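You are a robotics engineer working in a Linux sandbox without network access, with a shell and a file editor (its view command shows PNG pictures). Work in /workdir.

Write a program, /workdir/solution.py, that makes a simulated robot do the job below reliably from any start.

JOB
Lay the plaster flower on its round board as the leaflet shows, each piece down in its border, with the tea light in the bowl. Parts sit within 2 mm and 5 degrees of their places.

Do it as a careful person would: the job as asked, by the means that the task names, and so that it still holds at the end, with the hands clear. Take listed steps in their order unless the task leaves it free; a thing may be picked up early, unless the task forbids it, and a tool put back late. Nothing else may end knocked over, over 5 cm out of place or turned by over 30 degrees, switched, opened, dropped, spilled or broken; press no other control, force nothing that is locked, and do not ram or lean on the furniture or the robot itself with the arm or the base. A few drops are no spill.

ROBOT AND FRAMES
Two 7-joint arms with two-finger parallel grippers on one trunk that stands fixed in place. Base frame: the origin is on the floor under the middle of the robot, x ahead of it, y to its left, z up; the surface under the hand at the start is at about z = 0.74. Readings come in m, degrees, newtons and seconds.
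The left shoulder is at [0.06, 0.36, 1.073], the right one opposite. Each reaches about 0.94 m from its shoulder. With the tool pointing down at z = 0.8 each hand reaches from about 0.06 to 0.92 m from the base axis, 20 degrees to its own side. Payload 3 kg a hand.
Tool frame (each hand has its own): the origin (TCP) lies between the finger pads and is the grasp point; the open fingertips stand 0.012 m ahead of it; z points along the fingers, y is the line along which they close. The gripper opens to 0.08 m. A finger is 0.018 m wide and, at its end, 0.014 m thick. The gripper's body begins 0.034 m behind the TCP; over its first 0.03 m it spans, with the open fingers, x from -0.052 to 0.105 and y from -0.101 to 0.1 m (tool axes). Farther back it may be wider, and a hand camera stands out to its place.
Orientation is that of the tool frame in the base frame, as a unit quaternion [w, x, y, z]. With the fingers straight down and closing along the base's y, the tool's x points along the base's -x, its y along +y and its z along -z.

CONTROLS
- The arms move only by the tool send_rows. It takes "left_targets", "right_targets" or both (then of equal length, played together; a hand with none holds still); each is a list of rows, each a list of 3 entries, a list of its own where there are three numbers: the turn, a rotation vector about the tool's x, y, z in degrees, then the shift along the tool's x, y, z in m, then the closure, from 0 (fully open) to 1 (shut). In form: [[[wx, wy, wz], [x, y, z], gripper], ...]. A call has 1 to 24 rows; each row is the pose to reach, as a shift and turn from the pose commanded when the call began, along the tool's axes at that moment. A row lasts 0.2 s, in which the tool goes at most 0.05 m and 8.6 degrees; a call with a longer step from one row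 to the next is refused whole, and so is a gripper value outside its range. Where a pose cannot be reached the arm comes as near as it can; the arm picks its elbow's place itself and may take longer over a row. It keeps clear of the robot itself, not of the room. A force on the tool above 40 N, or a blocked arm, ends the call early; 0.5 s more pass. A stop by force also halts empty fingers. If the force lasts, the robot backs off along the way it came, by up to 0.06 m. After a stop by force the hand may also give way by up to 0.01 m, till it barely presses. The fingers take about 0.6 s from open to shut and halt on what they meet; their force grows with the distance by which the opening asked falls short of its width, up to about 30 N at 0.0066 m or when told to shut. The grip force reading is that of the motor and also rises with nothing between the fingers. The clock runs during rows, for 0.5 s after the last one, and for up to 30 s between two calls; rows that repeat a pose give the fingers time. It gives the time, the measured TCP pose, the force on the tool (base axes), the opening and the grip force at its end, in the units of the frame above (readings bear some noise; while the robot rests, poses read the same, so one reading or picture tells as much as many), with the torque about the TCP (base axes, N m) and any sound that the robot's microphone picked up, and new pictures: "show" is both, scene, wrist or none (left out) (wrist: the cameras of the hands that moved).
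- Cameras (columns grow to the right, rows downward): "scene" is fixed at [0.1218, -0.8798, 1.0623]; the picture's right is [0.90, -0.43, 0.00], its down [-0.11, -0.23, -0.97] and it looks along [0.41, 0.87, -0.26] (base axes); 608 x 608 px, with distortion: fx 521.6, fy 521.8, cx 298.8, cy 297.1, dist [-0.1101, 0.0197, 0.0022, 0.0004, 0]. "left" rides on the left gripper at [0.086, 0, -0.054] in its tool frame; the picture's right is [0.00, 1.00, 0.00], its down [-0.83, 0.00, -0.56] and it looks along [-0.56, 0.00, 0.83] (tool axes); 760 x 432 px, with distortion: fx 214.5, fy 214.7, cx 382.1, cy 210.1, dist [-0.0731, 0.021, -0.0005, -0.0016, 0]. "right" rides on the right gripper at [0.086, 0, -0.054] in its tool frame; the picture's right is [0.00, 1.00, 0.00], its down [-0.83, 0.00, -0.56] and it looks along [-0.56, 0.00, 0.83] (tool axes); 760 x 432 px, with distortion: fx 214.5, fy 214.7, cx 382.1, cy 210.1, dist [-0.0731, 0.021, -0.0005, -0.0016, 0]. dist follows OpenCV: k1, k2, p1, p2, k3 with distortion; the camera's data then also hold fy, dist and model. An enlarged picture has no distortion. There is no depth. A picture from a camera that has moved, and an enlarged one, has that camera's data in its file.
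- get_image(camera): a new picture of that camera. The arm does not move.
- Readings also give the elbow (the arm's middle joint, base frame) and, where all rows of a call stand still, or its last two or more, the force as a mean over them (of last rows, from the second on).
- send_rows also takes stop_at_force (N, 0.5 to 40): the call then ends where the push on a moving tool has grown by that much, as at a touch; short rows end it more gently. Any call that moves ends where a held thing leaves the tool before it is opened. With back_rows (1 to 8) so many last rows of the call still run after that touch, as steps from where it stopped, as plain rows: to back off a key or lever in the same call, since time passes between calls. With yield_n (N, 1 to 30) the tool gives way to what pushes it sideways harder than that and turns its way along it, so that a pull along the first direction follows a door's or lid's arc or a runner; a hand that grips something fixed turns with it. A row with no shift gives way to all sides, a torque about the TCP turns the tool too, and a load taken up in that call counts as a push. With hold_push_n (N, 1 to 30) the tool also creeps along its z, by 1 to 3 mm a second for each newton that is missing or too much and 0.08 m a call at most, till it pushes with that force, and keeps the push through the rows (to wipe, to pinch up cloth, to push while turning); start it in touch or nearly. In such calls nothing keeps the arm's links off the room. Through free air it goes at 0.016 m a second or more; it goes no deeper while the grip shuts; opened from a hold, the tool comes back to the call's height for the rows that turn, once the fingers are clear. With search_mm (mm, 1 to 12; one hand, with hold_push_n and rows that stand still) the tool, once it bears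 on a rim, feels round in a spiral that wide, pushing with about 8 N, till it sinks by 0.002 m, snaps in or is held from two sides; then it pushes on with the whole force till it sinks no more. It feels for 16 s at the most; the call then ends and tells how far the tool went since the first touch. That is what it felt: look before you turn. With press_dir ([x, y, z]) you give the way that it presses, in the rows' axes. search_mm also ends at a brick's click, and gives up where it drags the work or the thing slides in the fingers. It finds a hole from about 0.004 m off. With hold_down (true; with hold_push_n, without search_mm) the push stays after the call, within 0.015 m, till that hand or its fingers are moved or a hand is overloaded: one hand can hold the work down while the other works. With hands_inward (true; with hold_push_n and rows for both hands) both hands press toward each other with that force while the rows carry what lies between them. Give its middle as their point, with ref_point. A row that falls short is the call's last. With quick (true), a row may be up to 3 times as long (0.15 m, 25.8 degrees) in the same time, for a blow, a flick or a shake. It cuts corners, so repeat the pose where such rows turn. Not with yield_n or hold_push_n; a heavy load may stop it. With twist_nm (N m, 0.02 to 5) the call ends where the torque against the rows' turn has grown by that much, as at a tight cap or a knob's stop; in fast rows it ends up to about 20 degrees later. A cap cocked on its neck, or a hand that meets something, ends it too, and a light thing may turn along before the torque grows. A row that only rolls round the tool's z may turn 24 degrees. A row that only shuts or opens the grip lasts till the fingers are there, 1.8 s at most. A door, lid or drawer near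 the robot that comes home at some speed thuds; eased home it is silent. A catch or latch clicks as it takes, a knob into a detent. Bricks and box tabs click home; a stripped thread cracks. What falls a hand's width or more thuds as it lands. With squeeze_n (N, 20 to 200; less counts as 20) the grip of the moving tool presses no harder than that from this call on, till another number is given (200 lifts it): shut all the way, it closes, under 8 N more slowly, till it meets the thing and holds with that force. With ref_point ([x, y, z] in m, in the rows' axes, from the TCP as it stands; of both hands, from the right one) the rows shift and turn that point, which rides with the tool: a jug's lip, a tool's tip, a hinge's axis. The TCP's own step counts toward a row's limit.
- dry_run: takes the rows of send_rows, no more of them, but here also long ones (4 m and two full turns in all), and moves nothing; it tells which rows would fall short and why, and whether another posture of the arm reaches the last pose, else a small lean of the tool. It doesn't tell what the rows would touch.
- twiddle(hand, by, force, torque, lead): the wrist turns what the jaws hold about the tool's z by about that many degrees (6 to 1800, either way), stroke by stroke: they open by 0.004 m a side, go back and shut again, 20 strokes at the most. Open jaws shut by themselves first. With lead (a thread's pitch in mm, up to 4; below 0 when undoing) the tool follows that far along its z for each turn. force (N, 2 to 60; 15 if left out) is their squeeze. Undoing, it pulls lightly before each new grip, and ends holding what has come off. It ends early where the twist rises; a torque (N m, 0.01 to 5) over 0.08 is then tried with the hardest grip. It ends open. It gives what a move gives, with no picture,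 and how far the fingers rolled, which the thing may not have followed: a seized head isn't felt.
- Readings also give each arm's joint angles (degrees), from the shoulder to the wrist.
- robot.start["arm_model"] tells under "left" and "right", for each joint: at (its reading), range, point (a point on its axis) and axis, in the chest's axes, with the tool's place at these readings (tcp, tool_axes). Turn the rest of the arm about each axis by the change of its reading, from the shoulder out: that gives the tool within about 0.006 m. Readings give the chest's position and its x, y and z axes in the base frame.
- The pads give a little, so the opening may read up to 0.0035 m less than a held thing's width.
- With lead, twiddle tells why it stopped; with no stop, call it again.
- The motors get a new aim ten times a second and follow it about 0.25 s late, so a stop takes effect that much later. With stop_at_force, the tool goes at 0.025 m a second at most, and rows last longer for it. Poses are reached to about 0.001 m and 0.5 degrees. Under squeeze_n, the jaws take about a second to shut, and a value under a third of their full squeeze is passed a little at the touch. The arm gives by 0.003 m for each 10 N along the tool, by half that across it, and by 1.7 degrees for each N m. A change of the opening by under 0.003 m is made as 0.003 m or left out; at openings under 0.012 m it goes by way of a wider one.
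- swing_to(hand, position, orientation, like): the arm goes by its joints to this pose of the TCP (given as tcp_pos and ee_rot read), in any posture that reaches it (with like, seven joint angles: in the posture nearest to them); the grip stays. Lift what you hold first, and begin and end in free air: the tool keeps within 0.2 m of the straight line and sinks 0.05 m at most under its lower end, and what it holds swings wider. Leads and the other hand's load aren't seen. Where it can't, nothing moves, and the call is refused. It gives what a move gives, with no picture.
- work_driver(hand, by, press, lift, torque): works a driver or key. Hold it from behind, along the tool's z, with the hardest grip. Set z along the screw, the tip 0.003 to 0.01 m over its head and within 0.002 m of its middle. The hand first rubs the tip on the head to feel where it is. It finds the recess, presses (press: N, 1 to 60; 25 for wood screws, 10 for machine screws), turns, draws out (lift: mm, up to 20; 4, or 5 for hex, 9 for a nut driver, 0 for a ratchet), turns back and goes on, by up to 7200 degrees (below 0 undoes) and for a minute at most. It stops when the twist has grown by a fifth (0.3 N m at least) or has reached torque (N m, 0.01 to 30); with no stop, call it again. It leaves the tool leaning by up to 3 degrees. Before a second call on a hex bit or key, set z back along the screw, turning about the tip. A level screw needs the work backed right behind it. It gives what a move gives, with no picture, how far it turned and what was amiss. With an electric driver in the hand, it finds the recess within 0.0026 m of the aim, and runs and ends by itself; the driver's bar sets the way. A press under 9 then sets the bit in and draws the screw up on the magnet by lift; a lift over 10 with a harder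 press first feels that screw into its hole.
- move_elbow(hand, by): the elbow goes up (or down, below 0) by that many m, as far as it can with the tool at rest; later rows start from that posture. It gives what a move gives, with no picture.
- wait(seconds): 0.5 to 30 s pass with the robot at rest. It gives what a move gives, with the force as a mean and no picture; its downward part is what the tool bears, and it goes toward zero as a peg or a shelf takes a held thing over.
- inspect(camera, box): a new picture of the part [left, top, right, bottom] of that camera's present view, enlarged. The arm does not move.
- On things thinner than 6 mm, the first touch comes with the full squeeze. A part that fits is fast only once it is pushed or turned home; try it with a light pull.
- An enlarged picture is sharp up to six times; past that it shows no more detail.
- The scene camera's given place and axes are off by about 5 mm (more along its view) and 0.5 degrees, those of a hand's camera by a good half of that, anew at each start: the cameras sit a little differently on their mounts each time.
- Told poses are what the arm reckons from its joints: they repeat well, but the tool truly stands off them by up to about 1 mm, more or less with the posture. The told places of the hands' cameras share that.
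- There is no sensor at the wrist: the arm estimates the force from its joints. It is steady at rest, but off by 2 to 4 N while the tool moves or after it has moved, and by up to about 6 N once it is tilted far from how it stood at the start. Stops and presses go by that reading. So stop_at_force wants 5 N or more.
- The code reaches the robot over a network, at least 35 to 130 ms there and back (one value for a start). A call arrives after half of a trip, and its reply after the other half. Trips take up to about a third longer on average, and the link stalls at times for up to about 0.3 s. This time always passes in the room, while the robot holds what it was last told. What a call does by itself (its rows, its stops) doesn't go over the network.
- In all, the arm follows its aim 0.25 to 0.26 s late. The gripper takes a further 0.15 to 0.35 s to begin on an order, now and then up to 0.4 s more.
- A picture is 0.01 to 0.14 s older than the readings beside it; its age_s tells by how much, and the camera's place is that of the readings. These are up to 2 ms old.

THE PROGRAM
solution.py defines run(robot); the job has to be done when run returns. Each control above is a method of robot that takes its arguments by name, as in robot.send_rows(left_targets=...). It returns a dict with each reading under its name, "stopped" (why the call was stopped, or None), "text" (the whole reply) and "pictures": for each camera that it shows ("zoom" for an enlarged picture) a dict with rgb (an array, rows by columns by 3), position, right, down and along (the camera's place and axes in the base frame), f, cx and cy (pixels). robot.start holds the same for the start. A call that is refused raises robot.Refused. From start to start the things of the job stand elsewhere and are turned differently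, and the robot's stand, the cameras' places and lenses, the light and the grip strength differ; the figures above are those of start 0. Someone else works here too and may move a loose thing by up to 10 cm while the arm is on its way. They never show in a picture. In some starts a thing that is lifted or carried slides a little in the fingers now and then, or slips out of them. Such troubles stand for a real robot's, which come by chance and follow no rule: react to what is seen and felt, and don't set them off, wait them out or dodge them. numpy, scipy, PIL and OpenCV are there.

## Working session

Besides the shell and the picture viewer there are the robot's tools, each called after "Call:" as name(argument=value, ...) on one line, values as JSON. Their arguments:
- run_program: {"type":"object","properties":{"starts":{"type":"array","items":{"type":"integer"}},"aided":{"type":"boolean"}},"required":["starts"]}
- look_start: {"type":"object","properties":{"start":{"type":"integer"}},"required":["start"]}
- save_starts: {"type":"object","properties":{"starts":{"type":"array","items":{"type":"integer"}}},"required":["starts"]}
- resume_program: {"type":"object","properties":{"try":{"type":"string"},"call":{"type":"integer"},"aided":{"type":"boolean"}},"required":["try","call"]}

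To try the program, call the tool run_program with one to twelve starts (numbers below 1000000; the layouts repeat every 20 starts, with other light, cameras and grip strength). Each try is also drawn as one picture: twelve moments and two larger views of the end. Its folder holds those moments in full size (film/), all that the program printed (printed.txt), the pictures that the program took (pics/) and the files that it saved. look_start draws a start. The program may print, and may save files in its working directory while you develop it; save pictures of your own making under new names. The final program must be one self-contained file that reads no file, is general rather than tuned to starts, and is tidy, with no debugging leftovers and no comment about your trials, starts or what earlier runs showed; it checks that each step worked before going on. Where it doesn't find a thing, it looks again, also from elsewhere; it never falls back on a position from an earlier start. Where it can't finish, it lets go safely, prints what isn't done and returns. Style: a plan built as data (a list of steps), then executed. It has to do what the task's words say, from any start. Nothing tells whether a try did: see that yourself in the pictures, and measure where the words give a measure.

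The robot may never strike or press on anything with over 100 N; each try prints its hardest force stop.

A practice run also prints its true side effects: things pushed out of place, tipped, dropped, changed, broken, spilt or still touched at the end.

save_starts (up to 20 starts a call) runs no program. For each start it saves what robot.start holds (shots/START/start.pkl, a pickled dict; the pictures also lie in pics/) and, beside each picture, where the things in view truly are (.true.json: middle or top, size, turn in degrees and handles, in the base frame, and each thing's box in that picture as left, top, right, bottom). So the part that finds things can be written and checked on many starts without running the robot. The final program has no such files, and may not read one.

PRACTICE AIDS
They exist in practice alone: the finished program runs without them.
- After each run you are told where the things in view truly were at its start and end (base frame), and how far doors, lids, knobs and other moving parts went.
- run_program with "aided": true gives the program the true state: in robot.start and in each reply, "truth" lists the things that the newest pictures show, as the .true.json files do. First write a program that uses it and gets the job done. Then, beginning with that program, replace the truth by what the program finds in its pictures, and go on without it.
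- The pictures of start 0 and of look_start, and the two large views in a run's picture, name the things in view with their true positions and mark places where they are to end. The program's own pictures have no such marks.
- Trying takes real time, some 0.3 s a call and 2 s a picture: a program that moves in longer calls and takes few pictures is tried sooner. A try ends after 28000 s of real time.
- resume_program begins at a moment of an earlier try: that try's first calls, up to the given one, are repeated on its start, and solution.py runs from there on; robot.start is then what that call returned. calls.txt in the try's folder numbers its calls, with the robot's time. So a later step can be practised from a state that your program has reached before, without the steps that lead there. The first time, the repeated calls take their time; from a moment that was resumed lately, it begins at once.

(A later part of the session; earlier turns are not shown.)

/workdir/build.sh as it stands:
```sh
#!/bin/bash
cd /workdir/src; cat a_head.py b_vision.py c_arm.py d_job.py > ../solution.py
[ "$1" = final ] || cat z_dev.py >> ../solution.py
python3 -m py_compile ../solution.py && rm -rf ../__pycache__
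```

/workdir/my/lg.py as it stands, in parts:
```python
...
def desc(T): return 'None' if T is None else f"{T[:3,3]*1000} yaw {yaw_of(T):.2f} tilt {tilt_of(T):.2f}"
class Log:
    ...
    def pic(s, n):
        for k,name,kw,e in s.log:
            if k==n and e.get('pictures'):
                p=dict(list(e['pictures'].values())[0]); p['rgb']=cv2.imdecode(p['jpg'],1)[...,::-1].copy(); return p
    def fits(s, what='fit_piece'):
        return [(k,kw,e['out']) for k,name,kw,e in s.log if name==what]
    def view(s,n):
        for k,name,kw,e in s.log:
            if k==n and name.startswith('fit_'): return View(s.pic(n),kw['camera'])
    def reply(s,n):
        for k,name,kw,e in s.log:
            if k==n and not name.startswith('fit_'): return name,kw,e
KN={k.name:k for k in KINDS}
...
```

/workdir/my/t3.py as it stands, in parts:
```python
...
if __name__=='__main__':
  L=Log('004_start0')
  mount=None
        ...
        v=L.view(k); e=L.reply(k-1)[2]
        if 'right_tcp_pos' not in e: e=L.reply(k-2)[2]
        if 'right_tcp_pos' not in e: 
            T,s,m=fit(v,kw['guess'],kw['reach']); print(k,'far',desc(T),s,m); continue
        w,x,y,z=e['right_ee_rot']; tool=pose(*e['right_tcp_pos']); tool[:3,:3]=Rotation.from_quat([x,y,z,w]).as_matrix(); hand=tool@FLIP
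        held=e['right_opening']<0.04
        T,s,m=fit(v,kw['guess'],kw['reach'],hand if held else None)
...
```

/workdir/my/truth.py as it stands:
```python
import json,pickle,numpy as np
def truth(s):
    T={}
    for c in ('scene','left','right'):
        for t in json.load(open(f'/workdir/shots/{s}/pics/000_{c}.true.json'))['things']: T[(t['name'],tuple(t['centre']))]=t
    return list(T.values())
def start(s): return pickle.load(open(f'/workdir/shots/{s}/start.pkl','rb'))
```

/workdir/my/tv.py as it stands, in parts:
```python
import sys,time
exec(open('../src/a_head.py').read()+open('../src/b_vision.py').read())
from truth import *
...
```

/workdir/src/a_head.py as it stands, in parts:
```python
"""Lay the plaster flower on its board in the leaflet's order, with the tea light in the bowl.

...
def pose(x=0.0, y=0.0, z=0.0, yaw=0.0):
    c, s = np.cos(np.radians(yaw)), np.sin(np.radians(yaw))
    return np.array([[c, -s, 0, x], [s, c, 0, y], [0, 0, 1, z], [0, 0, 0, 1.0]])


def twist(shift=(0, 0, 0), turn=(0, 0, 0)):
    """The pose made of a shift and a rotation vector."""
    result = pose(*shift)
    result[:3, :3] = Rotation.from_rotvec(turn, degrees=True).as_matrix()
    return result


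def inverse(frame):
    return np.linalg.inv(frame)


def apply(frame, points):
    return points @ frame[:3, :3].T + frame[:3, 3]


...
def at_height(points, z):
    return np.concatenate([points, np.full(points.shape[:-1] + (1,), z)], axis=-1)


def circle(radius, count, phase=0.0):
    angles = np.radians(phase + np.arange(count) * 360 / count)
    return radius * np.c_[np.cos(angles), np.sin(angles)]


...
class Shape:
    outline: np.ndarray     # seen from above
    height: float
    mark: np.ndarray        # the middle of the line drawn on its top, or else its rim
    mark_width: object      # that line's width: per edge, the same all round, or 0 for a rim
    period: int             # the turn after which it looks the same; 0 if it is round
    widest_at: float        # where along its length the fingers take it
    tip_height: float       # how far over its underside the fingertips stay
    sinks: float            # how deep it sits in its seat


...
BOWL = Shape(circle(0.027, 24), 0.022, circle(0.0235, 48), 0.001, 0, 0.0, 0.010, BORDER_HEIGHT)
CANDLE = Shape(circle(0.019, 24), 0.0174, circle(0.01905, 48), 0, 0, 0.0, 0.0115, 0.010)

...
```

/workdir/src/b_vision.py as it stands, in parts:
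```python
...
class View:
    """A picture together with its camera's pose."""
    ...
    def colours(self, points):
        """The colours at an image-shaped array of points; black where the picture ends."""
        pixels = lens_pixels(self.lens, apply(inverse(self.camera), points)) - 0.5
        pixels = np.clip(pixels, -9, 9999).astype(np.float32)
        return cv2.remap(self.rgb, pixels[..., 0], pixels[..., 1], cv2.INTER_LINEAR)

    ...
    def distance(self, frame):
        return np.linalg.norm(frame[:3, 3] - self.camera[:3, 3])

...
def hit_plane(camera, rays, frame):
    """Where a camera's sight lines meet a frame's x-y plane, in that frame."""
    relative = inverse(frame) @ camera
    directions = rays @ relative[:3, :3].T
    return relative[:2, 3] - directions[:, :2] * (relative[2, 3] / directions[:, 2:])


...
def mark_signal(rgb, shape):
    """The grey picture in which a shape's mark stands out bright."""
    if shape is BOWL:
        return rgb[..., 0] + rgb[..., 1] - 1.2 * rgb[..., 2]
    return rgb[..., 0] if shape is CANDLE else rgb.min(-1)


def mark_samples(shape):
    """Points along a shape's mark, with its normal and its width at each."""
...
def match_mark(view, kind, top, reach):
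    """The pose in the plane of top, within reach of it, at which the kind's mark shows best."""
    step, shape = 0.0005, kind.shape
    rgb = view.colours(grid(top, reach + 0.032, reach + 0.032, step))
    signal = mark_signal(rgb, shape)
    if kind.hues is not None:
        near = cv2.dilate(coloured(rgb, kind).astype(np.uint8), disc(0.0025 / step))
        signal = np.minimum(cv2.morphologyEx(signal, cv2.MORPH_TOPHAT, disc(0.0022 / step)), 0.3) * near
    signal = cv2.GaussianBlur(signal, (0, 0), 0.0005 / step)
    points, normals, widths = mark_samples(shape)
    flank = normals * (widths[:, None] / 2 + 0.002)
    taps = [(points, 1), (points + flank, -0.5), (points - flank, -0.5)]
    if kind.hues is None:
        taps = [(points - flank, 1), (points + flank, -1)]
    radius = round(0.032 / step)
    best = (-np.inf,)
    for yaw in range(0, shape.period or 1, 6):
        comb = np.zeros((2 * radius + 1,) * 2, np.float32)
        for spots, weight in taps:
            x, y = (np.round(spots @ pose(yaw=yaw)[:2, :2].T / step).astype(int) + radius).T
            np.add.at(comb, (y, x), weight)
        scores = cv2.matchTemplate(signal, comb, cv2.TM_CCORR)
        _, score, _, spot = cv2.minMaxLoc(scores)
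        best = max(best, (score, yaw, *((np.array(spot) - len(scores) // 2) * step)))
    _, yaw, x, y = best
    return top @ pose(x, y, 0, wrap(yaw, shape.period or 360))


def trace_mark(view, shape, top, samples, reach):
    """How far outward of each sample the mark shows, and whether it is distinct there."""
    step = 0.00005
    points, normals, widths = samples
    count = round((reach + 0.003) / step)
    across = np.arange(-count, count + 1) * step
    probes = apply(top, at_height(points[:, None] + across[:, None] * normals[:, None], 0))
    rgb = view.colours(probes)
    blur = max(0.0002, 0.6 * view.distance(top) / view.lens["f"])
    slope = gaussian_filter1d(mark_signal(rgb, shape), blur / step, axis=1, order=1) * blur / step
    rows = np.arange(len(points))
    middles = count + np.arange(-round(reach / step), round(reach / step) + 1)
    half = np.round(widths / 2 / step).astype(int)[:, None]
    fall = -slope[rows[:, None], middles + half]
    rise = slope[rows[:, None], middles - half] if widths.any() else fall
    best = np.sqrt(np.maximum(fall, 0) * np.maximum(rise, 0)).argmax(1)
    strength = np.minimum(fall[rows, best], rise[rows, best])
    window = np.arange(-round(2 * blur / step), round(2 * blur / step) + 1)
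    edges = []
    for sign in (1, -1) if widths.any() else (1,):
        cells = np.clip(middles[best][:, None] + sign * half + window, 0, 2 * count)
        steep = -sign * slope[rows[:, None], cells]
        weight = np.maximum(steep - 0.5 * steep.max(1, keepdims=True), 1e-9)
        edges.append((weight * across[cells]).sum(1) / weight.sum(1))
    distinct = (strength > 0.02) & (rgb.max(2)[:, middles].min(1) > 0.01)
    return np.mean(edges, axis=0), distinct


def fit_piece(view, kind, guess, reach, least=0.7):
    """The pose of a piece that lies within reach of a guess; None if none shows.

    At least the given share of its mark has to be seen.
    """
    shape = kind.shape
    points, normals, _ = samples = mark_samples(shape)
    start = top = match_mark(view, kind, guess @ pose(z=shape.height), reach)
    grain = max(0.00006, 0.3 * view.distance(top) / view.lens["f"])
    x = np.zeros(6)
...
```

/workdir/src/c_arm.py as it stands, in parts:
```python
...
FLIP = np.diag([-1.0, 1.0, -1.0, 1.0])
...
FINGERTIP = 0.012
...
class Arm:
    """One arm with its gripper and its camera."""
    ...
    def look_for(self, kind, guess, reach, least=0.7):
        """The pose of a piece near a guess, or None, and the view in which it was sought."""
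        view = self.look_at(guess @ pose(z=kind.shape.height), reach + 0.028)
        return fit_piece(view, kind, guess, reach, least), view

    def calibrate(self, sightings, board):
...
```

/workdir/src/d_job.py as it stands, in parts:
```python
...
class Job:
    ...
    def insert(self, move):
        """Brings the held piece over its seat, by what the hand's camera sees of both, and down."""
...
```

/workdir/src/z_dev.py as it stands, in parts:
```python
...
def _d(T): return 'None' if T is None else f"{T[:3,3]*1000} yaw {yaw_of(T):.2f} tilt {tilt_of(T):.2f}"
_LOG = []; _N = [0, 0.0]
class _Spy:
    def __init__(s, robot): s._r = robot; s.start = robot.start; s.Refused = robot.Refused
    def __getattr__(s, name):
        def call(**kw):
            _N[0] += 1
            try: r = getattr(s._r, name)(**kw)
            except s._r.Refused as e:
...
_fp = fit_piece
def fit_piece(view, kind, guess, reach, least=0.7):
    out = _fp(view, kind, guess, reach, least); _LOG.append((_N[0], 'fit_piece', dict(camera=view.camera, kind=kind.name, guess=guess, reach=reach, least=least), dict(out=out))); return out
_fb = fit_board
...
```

View /workdir/my/m.png

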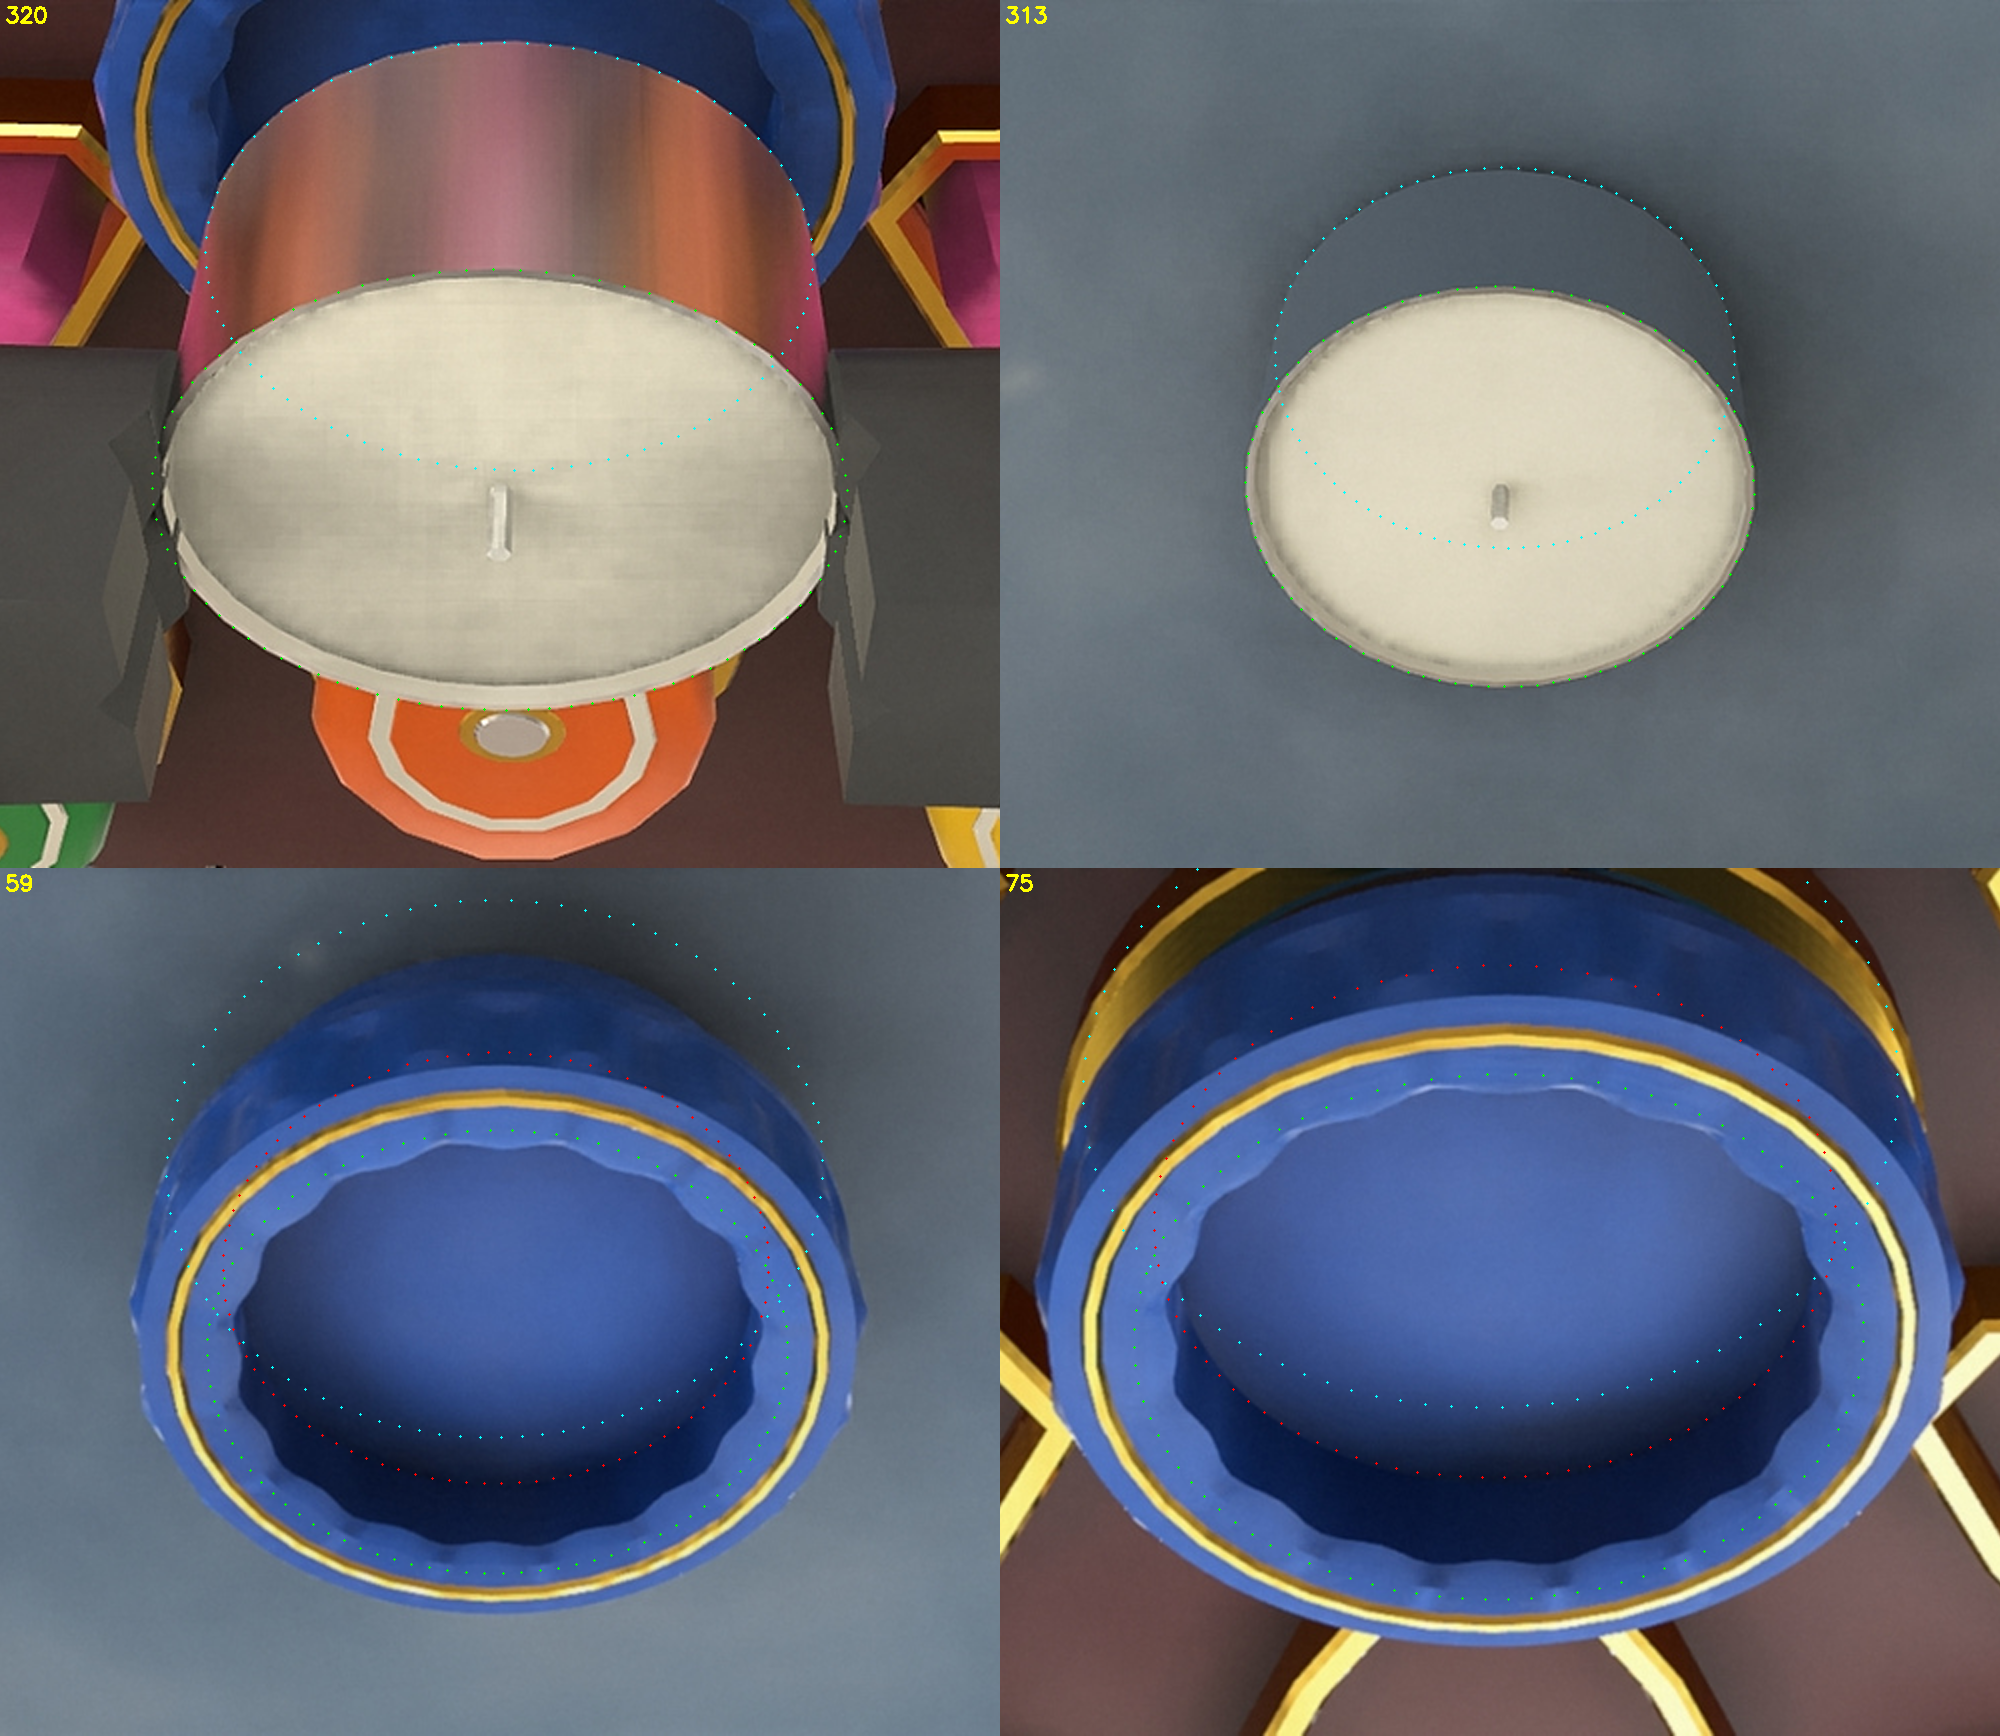

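```bash
cd /workdir && python3 - <<'E'
import re
p='src/b_vision.py'; s=open(p).read()
a=s.index('def trace_mark('); 
s=s[:a]+'''def trace_line(rgb, shape, widths, across, blur, reach):
    """Where a bright line lies in each profile of colours, and how strong its weaker edge is."""
    step = across[1] - across[0]
    slope = gaussian_filter1d(mark_signal(rgb, shape), blur / step, axis=1, order=1) * blur / step
    rows, middles = np.arange(len(rgb)), np.flatnonzero(abs(across) <= reach)
    half = np.round(widths / 2 / step).astype(int)
    fall = np.maximum(-slope[rows[:, None], middles + half[:, None]], 0)
    rise = np.maximum(slope[rows[:, None], middles - half[:, None]], 0)
    best = (fall * rise).argmax(1)
    edges = [edge_middle(-side * slope, middles[best] + side * half, across, 2 * blur) for side in (1, -1)]
    return np.mean(edges, axis=0), np.minimum(fall, rise)[rows, best]


def trace_rim(rgb, widths, across, blur, reach):
    """Where the outer edge of a shiny rim lies in each profile of colours, and how strong it is."""
    step = across[1] - across[0]
    slope = gaussian_filter1d(rgb, blur / step, axis=1, order=1) * blur / step
    fall = np.sqrt((np.minimum(slope, 0) ** 2).mean(2))
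    peak = (fall >= np.roll(fall, 1, axis=1)) & (fall >= np.roll(fall, -1, axis=1)) & (abs(across) <= reach)
    outer = fall / (fall + 0.02)
    inner = np.roll(outer, round(widths[0] / step), axis=1)
    best = ((outer + 0.5 * inner) * peak).argmax(1)
    return edge_middle(fall, best, across, 1.5 * blur), 1.6 * fall[np.arange(len(rgb)), best]


def edge_middle(steepness, cells, across, span):
    """The middle of the steep stretch about a given cell of each profile."""
    count = round(span / (across[1] - across[0]))
    window = np.clip(cells[:, None] + np.arange(-count, count + 1), 0, len(across) - 1)
    steep = np.take_along_axis(steepness, window, axis=1)
    weight = np.maximum(steep - 0.5 * steep.max(1, keepdims=True), 1e-9)
    return (weight * across[window]).sum(1) / weight.sum(1)


def trace_mark(view, shape, top, samples, reach):
    """How far outward of each sample the mark shows, and whether it is distinct there."""
    points, normals, widths = samples
    across = np.arange(-reach - 0.003, reach + 0.003, 0.00005)
    rgb = view.colours(apply(top, at_height(points[:, None] + across[:, None] * normals[:, None], 0)))
    blur = 0.6 * view.distance(top) / view.lens["f"]
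    if shape is CANDLE:
        offsets, strength = trace_rim(rgb, widths, across, max(blur, 0.00012), reach)
    else:
        offsets, strength = trace_line(rgb, shape, widths, across, max(blur, 0.0002), reach)
    return offsets, (strength > 0.02) & (rgb.max(2)[:, abs(across) <= reach].min(1) > 0.01)


def fit_piece(view, kind, guess, reach, least, covered):
    """The pose of a piece that lies within reach of a guess; None if none shows.

    Of its mark, less the points that the given test calls covered, the given share has to be seen.
    """
    shape = kind.shape
    start = top = match_mark(view, kind, guess @ pose(z=shape.height), reach)
    samples = mark_samples(shape)
    free = ~covered(apply(top, at_height(samples[0], 0)))
    points, normals, _ = samples = [part[free] for part in samples]
    grain = max(0.00006, 0.3 * view.distance(top) / view.lens["f"])
    x = np.zeros(6)

    def moved(x):
        return start @ twist(x[:3] / 1000, x[3:])

    for search in (0.003, 0.002, 0.001, 0.0007):
        offsets, distinct = trace_mark(view, shape, top, samples, search)
        if distinct.mean() < 0.6 * least:
            return None
        rays = view.rays(apply(top, at_height(points + offsets[:, None] * normals, 0)))

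        def gaps(x):
            return ((hit_plane(view.camera, rays, moved(x)) - points) * normals).sum(1)

        def misfit(x):
            return np.r_[gaps(x)[distinct] / grain, x / [20, 20, 10, 10, 10, 20 if shape.period else 0.1]]

        x = least_squares(misfit, x, loss="cauchy", f_scale=search / 0.0005).x
        top = moved(x)
    if (distinct & (abs(gaps(x)) < 0.0002 + 2 * grain)).mean() < least:
        return None
    return top @ pose(z=-shape.height)
'''
s=s.replace('''    flank = normals * (widths[:, None] / 2 + 0.002)
''','''    flank = normals * (widths[:, None] / 2 + 0.002)
''')
open(p,'w').write(s)
p='src/a_head.py'; s=open(p).read()
s=s.replace('CANDLE = Shape(circle(0.019, 24), 0.0174, circle(0.01905, 48), 0, 0, 0.0, 0.0115, 0.010)','CANDLE = Shape(circle(0.019, 24), 0.017, circle(0.019, 48), 0.00055, 0, 0.0, 0.0115, 0.010)')
s=s.replace("# the middle of the line drawn on its top, or else its rim","# the middle of the line drawn on its top, or its rim's outer edge").replace("# that line's width: per edge, the same all round, or 0 for a rim","# that line's or rim's width: per edge, or the same all round")
open(p,'w').write(s)
p='src/c_arm.py'; s=open(p).read()
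s=s.replace('''        return fit_piece(view, kind, guess, reach, least), view
''','''        return fit_piece(view, kind, guess, reach, least, self.at_pads), view

    def at_pads(self, points):
        """Which points lie where the finger pads hide them."""
        x, y, z = abs(apply(inverse(self.hand), points)).T
        return (x < 0.009) & (abs(y - self.opening / 2) < 0.002) & (z < FINGERTIP)
''')
open(p,'w').write(s)
p='src/z_dev.py'; s=open(p).read()
s=s.replace("_LOG = []; _N = [0, 0.0]","""_LOG = []; _N = [0, 0.0]
import builtins as _b
_F = open('dev.txt', 'w')
def _p(*a): _b.print(*a, file=_F, flush=True)
def print(*a):
    _p(*a)
    if not str(a[0]).startswith('done'): _b.print(f'#{_N[0]}', *a)""")
s=re.sub(r"(?<![_.\w])print\((f?['\"]   |'cpu')",r"_p(\1",s)
s=s.replace("def fit_piece(view, kind, guess, reach, least=0.7):\n    out = _fp(view, kind, guess, reach, least)","def fit_piece(view, kind, guess, reach, least, covered):\n    out = _fp(view, kind, guess, reach, least, covered)")
s=s.replace("reach=reach, least=least), dict(out=out)","reach=reach, least=least, hand=covered.__self__.hand, opening=covered.__self__.opening), dict(out=out)")
open(p,'w').write(s)
E
grep -n "print" src/z_dev.py | cut -c1-160
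cat >> my/lg.py <<'E'
def pads(kw):
    class A: pass
    a=A(); a.hand=kw.get('hand',pose()); a.opening=kw.get('opening',0.08)
    return lambda pts: Arm.at_pads(a,pts)
def refit(L,k,kw): return fit_piece(View(L.pic(k),kw['camera']),KN[kw['kind']],kw['guess'],kw['reach'],kw['least'],pads(kw))
E
python3 - <<'E'
import sys; sys.path.insert(0,'/workdir/my')
from lg import *
L=Log('004_start0')
for k,kw,out in L.fits():
    if kw['kind']=='tea light' and k>315:
        e=L.reply(k-1)[2]
        if 'right_tcp_pos' not in e: e=L.reply(k-2)[2]
        w,x,y,z=e['right_ee_rot']; tool=pose(*e['right_tcp_pos']); tool[:3,:3]=Rotation.from_quat([x,y,z,w]).as_matrix(); kw['hand']=tool@FLIP; kw['opening']=e['right_opening']
    T=refit(L,k,kw)
    if T is None or out is None or np.linalg.norm(T[:3,3]-out[:3,3])>0.0001: print(k,kw['kind'],desc(out),'->',desc(T), '' if T is None or 'hand' not in kw else (inverse(kw['hand'])@T)[:3,3]*1000)
E
./build.sh
```

```text
4:np.set_printoptions(precision=2, suppress=True, linewidth=200)
9:def _p(*a): _b.print(*a, file=_F, flush=True)
10:def print(*a):
12:    if not str(a[0]).startswith('done'): _b.print(f'#{_N[0]}', *a)
35 yellow leaf [444.24 346.58 740.05] yaw 13.77 tilt 0.39 -> [444.31 346.47 739.91] yaw 13.78 tilt 0.38 
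37 tea light None -> None 
38 tea light None -> None 
42 orange petal [ 420.02 -293.54  739.42] yaw -168.06 tilt 0.23 -> [ 419.98 -293.62  739.52] yaw -168.03 tilt 0.19 
43 green leaf [ 484.9  -377.26  740.16] yaw -82.27 tilt 0.07 -> [ 484.86 -377.31  740.26] yaw -82.29 tilt 0.10 
55 tea light [ 580.19 -289.45  739.53] yaw -0.00 tilt 0.25 -> [ 579.97 -289.64  740.93] yaw -0.00 tilt 0.21 
313 tea light [ 579.9  -289.93  740.38] yaw -0.00 tilt 0.32 -> [ 579.8  -290.05  741.04] yaw -0.00 tilt 0.06 
320 tea light [540.22 -12.89 782.16] yaw 27.25 tilt 0.91 -> [540.03 -15.6  784.21] yaw 27.25 tilt 0.50 [  1.14  -0.08 -23.99]
323 tea light [541.41 -15.19 777.31] yaw 27.25 tilt 0.19 -> [541.16 -18.05 779.52] yaw 27.24 tilt 0.47 [  1.16  -0.09 -23.97]
328 tea light [541.63 -17.73 778.22] yaw 27.31 tilt 2.62 -> [541.62 -19.14 779.52] yaw 27.30 tilt 2.61 [  0.71  -0.07 -23.97]
331 tea light [541.12 -15.61 777.89] yaw 27.24 tilt 0.73 -> [540.93 -17.93 779.58] yaw 27.24 tilt 0.58 [  0.66  -0.05 -23.95]
336 tea light [541.   -15.79 777.44] yaw 27.23 tilt 0.89 -> [540.81 -18.52 779.45] yaw 27.22 tilt 1.30 [  0.41  -0.04 -23.97]
341 tea light [540.62 -17.68 778.47] yaw 27.80 tilt 1.45 -> [540.62 -18.94 779.55] yaw 27.80 tilt 1.01 [  0.28  -0.05 -23.99]
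344 tea light None -> [541.15 -17.03 779.17] yaw 27.34 tilt 0.89 [  0.28  -0.07 -24.  ]
352 tea light [ 579.08 -292.15  739.88] yaw -0.01 tilt 0.28 -> [ 578.97 -292.29  740.56] yaw -0.01 tilt 0.05 [ -3.29  -0.84 -67.42]
359 tea light None -> [540.45 -15.42 783.76] yaw 27.41 tilt 0.25 [  0.75  -0.05 -23.94]
367 tea light [ 578.6 -292.1  740.2] yaw -0.00 tilt 0.30 -> [ 578.49 -292.23  740.87] yaw -0.01 tilt 0.04 [ -0.9    0.3  -67.23]
374 tea light None -> [541.33 -14.57 785.77] yaw 27.25 tilt 0.85 [  1.44  -0.06 -23.74]
382 tea light [ 578.87 -291.47  740.26] yaw -0.01 tilt 0.39 -> [ 578.77 -291.6   740.91] yaw -0.01 tilt 0.06 [  0.03  -0.18 -67.49]
389 tea light None -> [541.57 -14.59 783.73] yaw 27.41 tilt 0.62 [  1.05  -0.05 -23.77]
397 tea light [ 579.18 -291.37  740.09] yaw -0.01 tilt 0.27 -> [ 579.07 -291.51  740.77] yaw -0.01 tilt 0.02 [ -0.53  -1.08 -67.33]
404 tea light None -> [540.84 -15.37 785.7 ] yaw 27.24 tilt 0.24 [  1.04  -0.09 -23.2 ]
412 tea light [ 579.5  -291.47  740.04] yaw -0.01 tilt 0.15 -> [ 579.39 -291.61  740.72] yaw -0.01 tilt 0.11 [ -0.61  -0.26 -67.98]
419 tea light None -> [541.35 -14.38 784.22] yaw 27.08 tilt 0.44 [  1.13  -0.07 -24.18]
427 tea light [ 579.43 -291.24  740.33] yaw -0.01 tilt 0.24 -> [ 579.33 -291.37  740.98] yaw -0.01 tilt 0.01 [  0.04  -0.01 -67.62]
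434 tea light None -> [541.33 -14.48 785.84] yaw 27.09 tilt 0.88 [  1.33  -0.1  -23.56]
442 tea light [ 577.67 -289.98  740.07] yaw -0.02 tilt 0.42 -> [ 577.59 -290.11  740.71] yaw -0.01 tilt 0.11 [ -0.35   1.53 -67.59]
449 tea light None -> [542.36 -14.48 785.95] yaw 27.24 tilt 1.21 [  1.02  -0.01 -23.76]
```

```bash
cd /workdir && python3 - <<'E'
import sys; sys.path.insert(0,'/workdir/my')
from truth import *
for s in (0,1,2):
  for t in truth(s):
    if t['name'] in('tea light','lamp bowl') : print(t)
E
sed -n 8,14p src/z_dev.py; grep -n "_p(" src/z_dev.py | wc -l
```

```text
{'name': 'lamp bowl', 'centre': [0.713, 0.443, 0.751], 'size': [0.054, 0.054, 0.022], 'yaw': 150.0, 'tilt': 0, 'foot_top_z': [0.74, 0.762], 'box': [660, 230, 706, 254]}
{'name': 'tea light', 'centre': [0.58, -0.29, 0.749], 'size': [0.038, 0.038, 0.018], 'yaw': 2.0, 'tilt': 0, 'foot_top_z': [0.74, 0.757], 'box': [310, 170, 335, 195]}
{'name': 'lamp bowl', 'centre': [0.515, 0.34, 0.751], 'size': [0.054, 0.054, 0.022], 'yaw': 77.0, 'tilt': 0, 'foot_top_z': [0.74, 0.762], 'box': [756, 170, 878, 207]}
{'name': 'tea light', 'centre': [0.428, -0.295, 0.749], 'size': [0.038, 0.038, 0.018], 'yaw': -104.0, 'tilt': 0, 'foot_top_z': [0.74, 0.757], 'box': [367, 115, 396, 147]}
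{'name': 'lamp bowl', 'centre': [0.44, 0.46, 0.751], 'size': [0.054, 0.054, 0.022], 'yaw': 28.0, 'tilt': 0, 'foot_top_z': [0.74, 0.762]}
{'name': 'tea light', 'centre': [0.582, -0.384, 0.749], 'size': [0.038, 0.038, 0.018], 'yaw': 86.0, 'tilt': 0, 'foot_top_z': [0.74, 0.757], 'box': [228, 106, 262, 137]}
_F = open('dev.txt', 'w')
def _p(*a): _b.print(*a, file=_F, flush=True)
def print(*a):
    _p(*a)
    if not str(a[0]).startswith('done'): _b.print(f'#{_N[0]}', *a)
class _Spy:
    def __init__(s, robot): s._r = robot; s.start = robot.start; s.Refused = robot.Refused
8
```

Call:
run_program(starts=[21,22,23])

```text
start 21: the program ran to its end; ended at 792 s after 569 calls; force stops 0; side effects: rg light is still touched; picture: runs/005_start21/film.png
truly, at the start (base frame, m): flower board middle [0.411, -0.052, 0.749], turned -91.0 degrees; pink plaster petal middle [0.413, 0.415, 0.749], turned 104.0 degrees; orange plaster petal middle [0.367, -0.57, 0.749], turned -44.0 degrees; pink plaster petal middle [0.308, 0.312, 0.749], turned -75.0 degrees; orange plaster petal middle [0.596, -0.335, 0.749], turned 43.0 degrees; pink plaster petal middle [0.384, 0.171, 0.749], turned -128.0 degrees; orange plaster petal middle [0.619, -0.426, 0.749], turned 66.0 degrees; green plaster leaf middle [0.356, -0.459, 0.749], turned 158.0 degrees; yellow plaster leaf middle [0.397, 0.284, 0.749], turned -167.0 degrees; green plaster leaf middle [0.343, -0.265, 0.749], turned -16.0 degrees; yellow plaster leaf middle [0.302, 0.208, 0.749], turned -162.0 degrees; green plaster leaf middle [0.507, -0.315, 0.749], turned -63.0 degrees; yellow plaster leaf middle [0.485, 0.231, 0.749], turned -81.0 degrees; lamp bowl middle [0.515, 0.34, 0.751], turned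 77.0 degrees; tea light middle [0.428, -0.295, 0.749], turned -104.0 degrees; leaflet middle [0.734, 0.043, 0.873], turned -98.0 degrees
truly, at the end (base frame, m): flower board middle [0.411, -0.052, 0.749], turned -91.0 degrees; pink plaster petal middle [0.473, -0.018, 0.761], turned 29.0 degrees; orange plaster petal middle [0.471, -0.089, 0.761], turned -31.0 degrees; pink plaster petal middle [0.41, -0.124, 0.761], turned -91.0 degrees; orange plaster petal middle [0.412, 0.018, 0.761], turned 89.0 degrees; pink plaster petal middle [0.35, -0.016, 0.761], turned 150.0 degrees; orange plaster petal middle [0.349, -0.086, 0.761], turned -151.0 degrees; green plaster leaf middle [0.467, 0.041, 0.761], turned -121.0 degrees; yellow plaster leaf middle [0.357, 0.044, 0.761], turned 119.0 degrees; green plaster leaf middle [0.3, -0.051, 0.761], turned -1.0 degrees; yellow plaster leaf middle [0.52, -0.054, 0.761], turned 179.0 degrees; green plaster leaf middle [0.464, -0.149, 0.761], turned -61.0 degrees; yellow plaster leaf middle [0.354, -0.147, 0.761], turned -121.0 degrees; lamp bowl middle [0.41, -0.053, 0.763], turned 15.0 degrees; tea light middle [0.41, -0.054, 0.781], turned -80.0 degrees; leaflet middle [0.734, 0.043, 0.873], turned -98.0 degrees
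#102 trying again: the left arm was stopped: stopped in row 5 (left hand): the held thing left the tool; the commanded pose is now the measured one
#114 trying again: the left arm was stopped: stopped in row 7 (left hand): the held thing left the tool; the commanded pose is now the measured one
#345 trying again: a tea light isn't where it was
#363 the tea light met its border; aiming anew
#368 the tea light met its border; aiming anew
#373 the tea light met its border; aiming anew
#378 the tea light met its border; aiming anew
#387 trying again: a tea light isn't down in its place
#402 the tea light met its border; aiming anew
#411 trying again: a tea light isn't down in its place
#430 trying again: a tea light isn't down in its place
#446 the tea light met its border; aiming anew
#451 the tea light met its border; aiming anew
#459 the tea light met its border; aiming anew
#464 the tea light met its border; aiming anew
#473 trying again: a tea light isn't down in its place
#488 the tea light met its border; aiming anew
#497 trying again: a tea light isn't down in its place
#512 the tea light met its border; aiming anew
#517 the tea light met its border; aiming anew
#526 trying again: a tea light isn't down in its place
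#541 the tea light met its border; aiming anew
#546 the tea light met its border; aiming anew
#554 the tea light met its border; aiming anew
#559 the tea light met its border; aiming anew
#564 the tea light met its border; aiming anew
#565 trying again: the tea light won't go in
#568 trying again: the right arm fell short
#569 trying again: the right arm fell short
#569 not done: put the tea light in the bowl; take the hands clear

start 22: the program ran to its end; ended at 871 s after 589 calls; force stops 0; side effects: none; picture: runs/005_start22/film.png
truly, at the start (base frame, m): flower board middle [0.421, 0.04, 0.749], turned 84.0 degrees; pink plaster petal middle [0.29, 0.439, 0.749], turned -128.0 degrees; orange plaster petal middle [0.641, -0.288, 0.749], turned -153.0 degrees; pink plaster petal middle [0.239, 0.268, 0.749], turned -82.0 degrees; orange plaster petal middle [0.326, -0.293, 0.749], turned -151.0 degrees; pink plaster petal middle [0.475, 0.347, 0.749], turned 133.0 degrees; orange plaster petal middle [0.368, -0.371, 0.749], turned -163.0 degrees; green plaster leaf middle [0.416, -0.218, 0.749], turned 32.0 degrees; yellow plaster leaf middle [0.347, 0.288, 0.749], turned -57.0 degrees; green plaster leaf middle [0.491, -0.268, 0.749], turned -60.0 degrees; yellow plaster leaf middle [0.473, 0.246, 0.749], turned -29.0 degrees; green plaster leaf middle [0.507, -0.172, 0.749], turned 10.0 degrees; yellow plaster leaf middle [0.6, 0.36, 0.749], turned 115.0 degrees; lamp bowl middle [0.44, 0.46, 0.751], turned 28.0 degrees; tea light middle [0.582, -0.385, 0.749], turned 86.0 degrees; leaflet middle [0.731, 0.012, 0.873], turned -89.0 degrees
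truly, at the end (base frame, m): flower board middle [0.421, 0.04, 0.749], turned 84.0 degrees; pink plaster petal middle [0.357, 0.011, 0.761], turned -156.0 degrees; orange plaster petal middle [0.486, 0.069, 0.761], turned 24.0 degrees; pink plaster petal middle [0.478, -0.001, 0.761], turned -36.0 degrees; orange plaster petal middle [0.364, 0.081, 0.761], turned 144.0 degrees; pink plaster petal middle [0.429, 0.111, 0.761], turned 84.0 degrees; orange plaster petal middle [0.413, -0.03, 0.761], turned -96.0 degrees; green plaster leaf middle [0.356, -0.049, 0.761], turned 54.0 degrees; yellow plaster leaf middle [0.466, -0.06, 0.761], turned -66.0 degrees; green plaster leaf middle [0.376, 0.14, 0.761], turned -66.0 degrees; yellow plaster leaf middle [0.311, 0.052, 0.761], turned -6.0 degrees; green plaster leaf middle [0.53, 0.029, 0.761], turned -6.0 degrees; yellow plaster leaf middle [0.486, 0.13, 0.761], turned 54.0 degrees; lamp bowl middle [0.421, 0.04, 0.763], turned -7.0 degrees; tea light middle [0.42, 0.039, 0.775], turned 139.0 degrees
#314 trying again: a tea light isn't where it was
#332 the tea light met its border; aiming anew
#337 the tea light met its border; aiming anew
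#342 the tea light met its border; aiming anew
#347 the tea light met its border; aiming anew
#352 the tea light met its border; aiming anew
#357 the tea light met its border; aiming anew
#358 trying again: the tea light won't go in
#379 the tea light met its border; aiming anew
#384 the tea light met its border; aiming anew
#389 the tea light met its border; aiming anew
#394 the tea light met its border; aiming anew
#399 the tea light met its border; aiming anew
#404 the tea light met its border; aiming anew
#405 trying again: the tea light won't go in
#426 the tea light met its border; aiming anew
#431 the tea light met its border; aiming anew
#436 the tea light met its border; aiming anew
#441 the tea light met its border; aiming anew
#446 the tea light met its border; aiming anew
#451 the tea light met its border; aiming anew
#452 trying again: the tea light won't go in
#473 the tea light met its border; aiming anew
#478 the tea light met its border; aiming anew
#483 the tea light met its border; aiming anew
#488 the tea light met its border; aiming anew
#493 the tea light met its border; aiming anew
#498 the tea light met its border; aiming anew
#499 trying again: the tea light won't go in
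#520 the tea light met its border; aiming anew
#525 the tea light met its border; aiming anew
#530 the tea light met its border; aiming anew
#539 trying again: a tea light isn't down in its place
#558 trying again: a tea light isn't down in its place
#573 the tea light met its border; aiming anew
#578 the tea light met its border; aiming anew
#587 trying again: a tea light isn't down in its place
#589 not done: put the tea light in the bowl; take the hands clear

start 23: the program ran to its end; ended at 731 s after 550 calls; force stops 0; side effects: none; picture: runs/005_start23/film.png
truly, at the start (base frame, m): flower board middle [0.538, 0.067, 0.749], turned 85.0 degrees; pink plaster petal middle [0.372, 0.285, 0.749], turned 2.0 degrees; orange plaster petal middle [0.702, -0.278, 0.749], turned -101.0 degrees; pink plaster petal middle [0.531, 0.39, 0.749], turned -72.0 degrees; orange plaster petal middle [0.48, -0.142, 0.749], turned 166.0 degrees; pink plaster petal middle [0.572, 0.302, 0.749], turned -37.0 degrees; orange plaster petal middle [0.551, -0.254, 0.749], turned -5.0 degrees; green plaster leaf middle [0.337, -0.024, 0.749], turned -96.0 degrees; yellow plaster leaf middle [0.595, 0.45, 0.749], turned -101.0 degrees; green plaster leaf middle [0.445, -0.28, 0.749], turned 121.0 degrees; yellow plaster leaf middle [0.413, 0.383, 0.749], turned 119.0 degrees; green plaster leaf middle [0.707, -0.165, 0.749], turned -149.0 degrees; yellow plaster leaf middle [0.53, 0.523, 0.749], turned 1.0 degrees; lamp bowl middle [0.704, 0.298, 0.751], turned 30.0 degrees; tea light middle [0.621, -0.404, 0.749], turned 72.0 degrees
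truly, at the end (base frame, m): flower board middle [0.538, 0.067, 0.749], turned 85.0 degrees; pink plaster petal middle [0.544, 0.137, 0.761], turned 85.0 degrees; orange plaster petal middle [0.531, -0.004, 0.761], turned -95.0 degrees; pink plaster petal middle [0.474, 0.037, 0.761], turned -155.0 degrees; orange plaster petal middle [0.48, 0.107, 0.761], turned 145.0 degrees; pink plaster petal middle [0.595, 0.026, 0.761], turned -36.0 degrees; orange plaster petal middle [0.602, 0.097, 0.761], turned 25.0 degrees; green plaster leaf middle [0.492, 0.167, 0.761], turned -65.0 degrees; yellow plaster leaf middle [0.429, 0.077, 0.761], turned 175.0 degrees; green plaster leaf middle [0.647, 0.057, 0.761], turned 174.0 degrees; yellow plaster leaf middle [0.602, 0.157, 0.761], turned 55.0 degrees; green plaster leaf middle [0.474, -0.023, 0.761], turned -125.0 degrees; yellow plaster leaf middle [0.585, -0.033, 0.761], turned -64.0 degrees; lamp bowl middle [0.538, 0.066, 0.763], turned -3.0 degrees; tea light middle [0.538, 0.066, 0.775], turned 127.0 degrees
#329 the tea light met its border; aiming anew
#338 trying again: a tea light isn't down in its place
#353 the tea light met its border; aiming anew
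#358 the tea light met its border; aiming anew
#367 trying again: a tea light isn't down in its place
#382 the tea light met its border; aiming anew
#387 the tea light met its border; aiming anew
#396 trying again: a tea light isn't down in its place
#412 the tea light met its border; aiming anew
#417 the tea light met its border; aiming anew
#422 the tea light met its border; aiming anew
#427 the tea light met its border; aiming anew
#432 the tea light met its border; aiming anew
#441 trying again: a tea light isn't down in its place
#457 the tea light met its border; aiming anew
#466 trying again: a tea light isn't down in its place
#485 trying again: a tea light isn't down in its place
#505 trying again: a tea light isn't down in its place
#521 the tea light met its border; aiming anew
#526 the tea light met its border; aiming anew
#534 the tea light met its border; aiming anew
#539 the tea light met its border; aiming anew
#548 trying again: a tea light isn't down in its place
#550 not done: put the tea light in the bowl; take the hands clear
```

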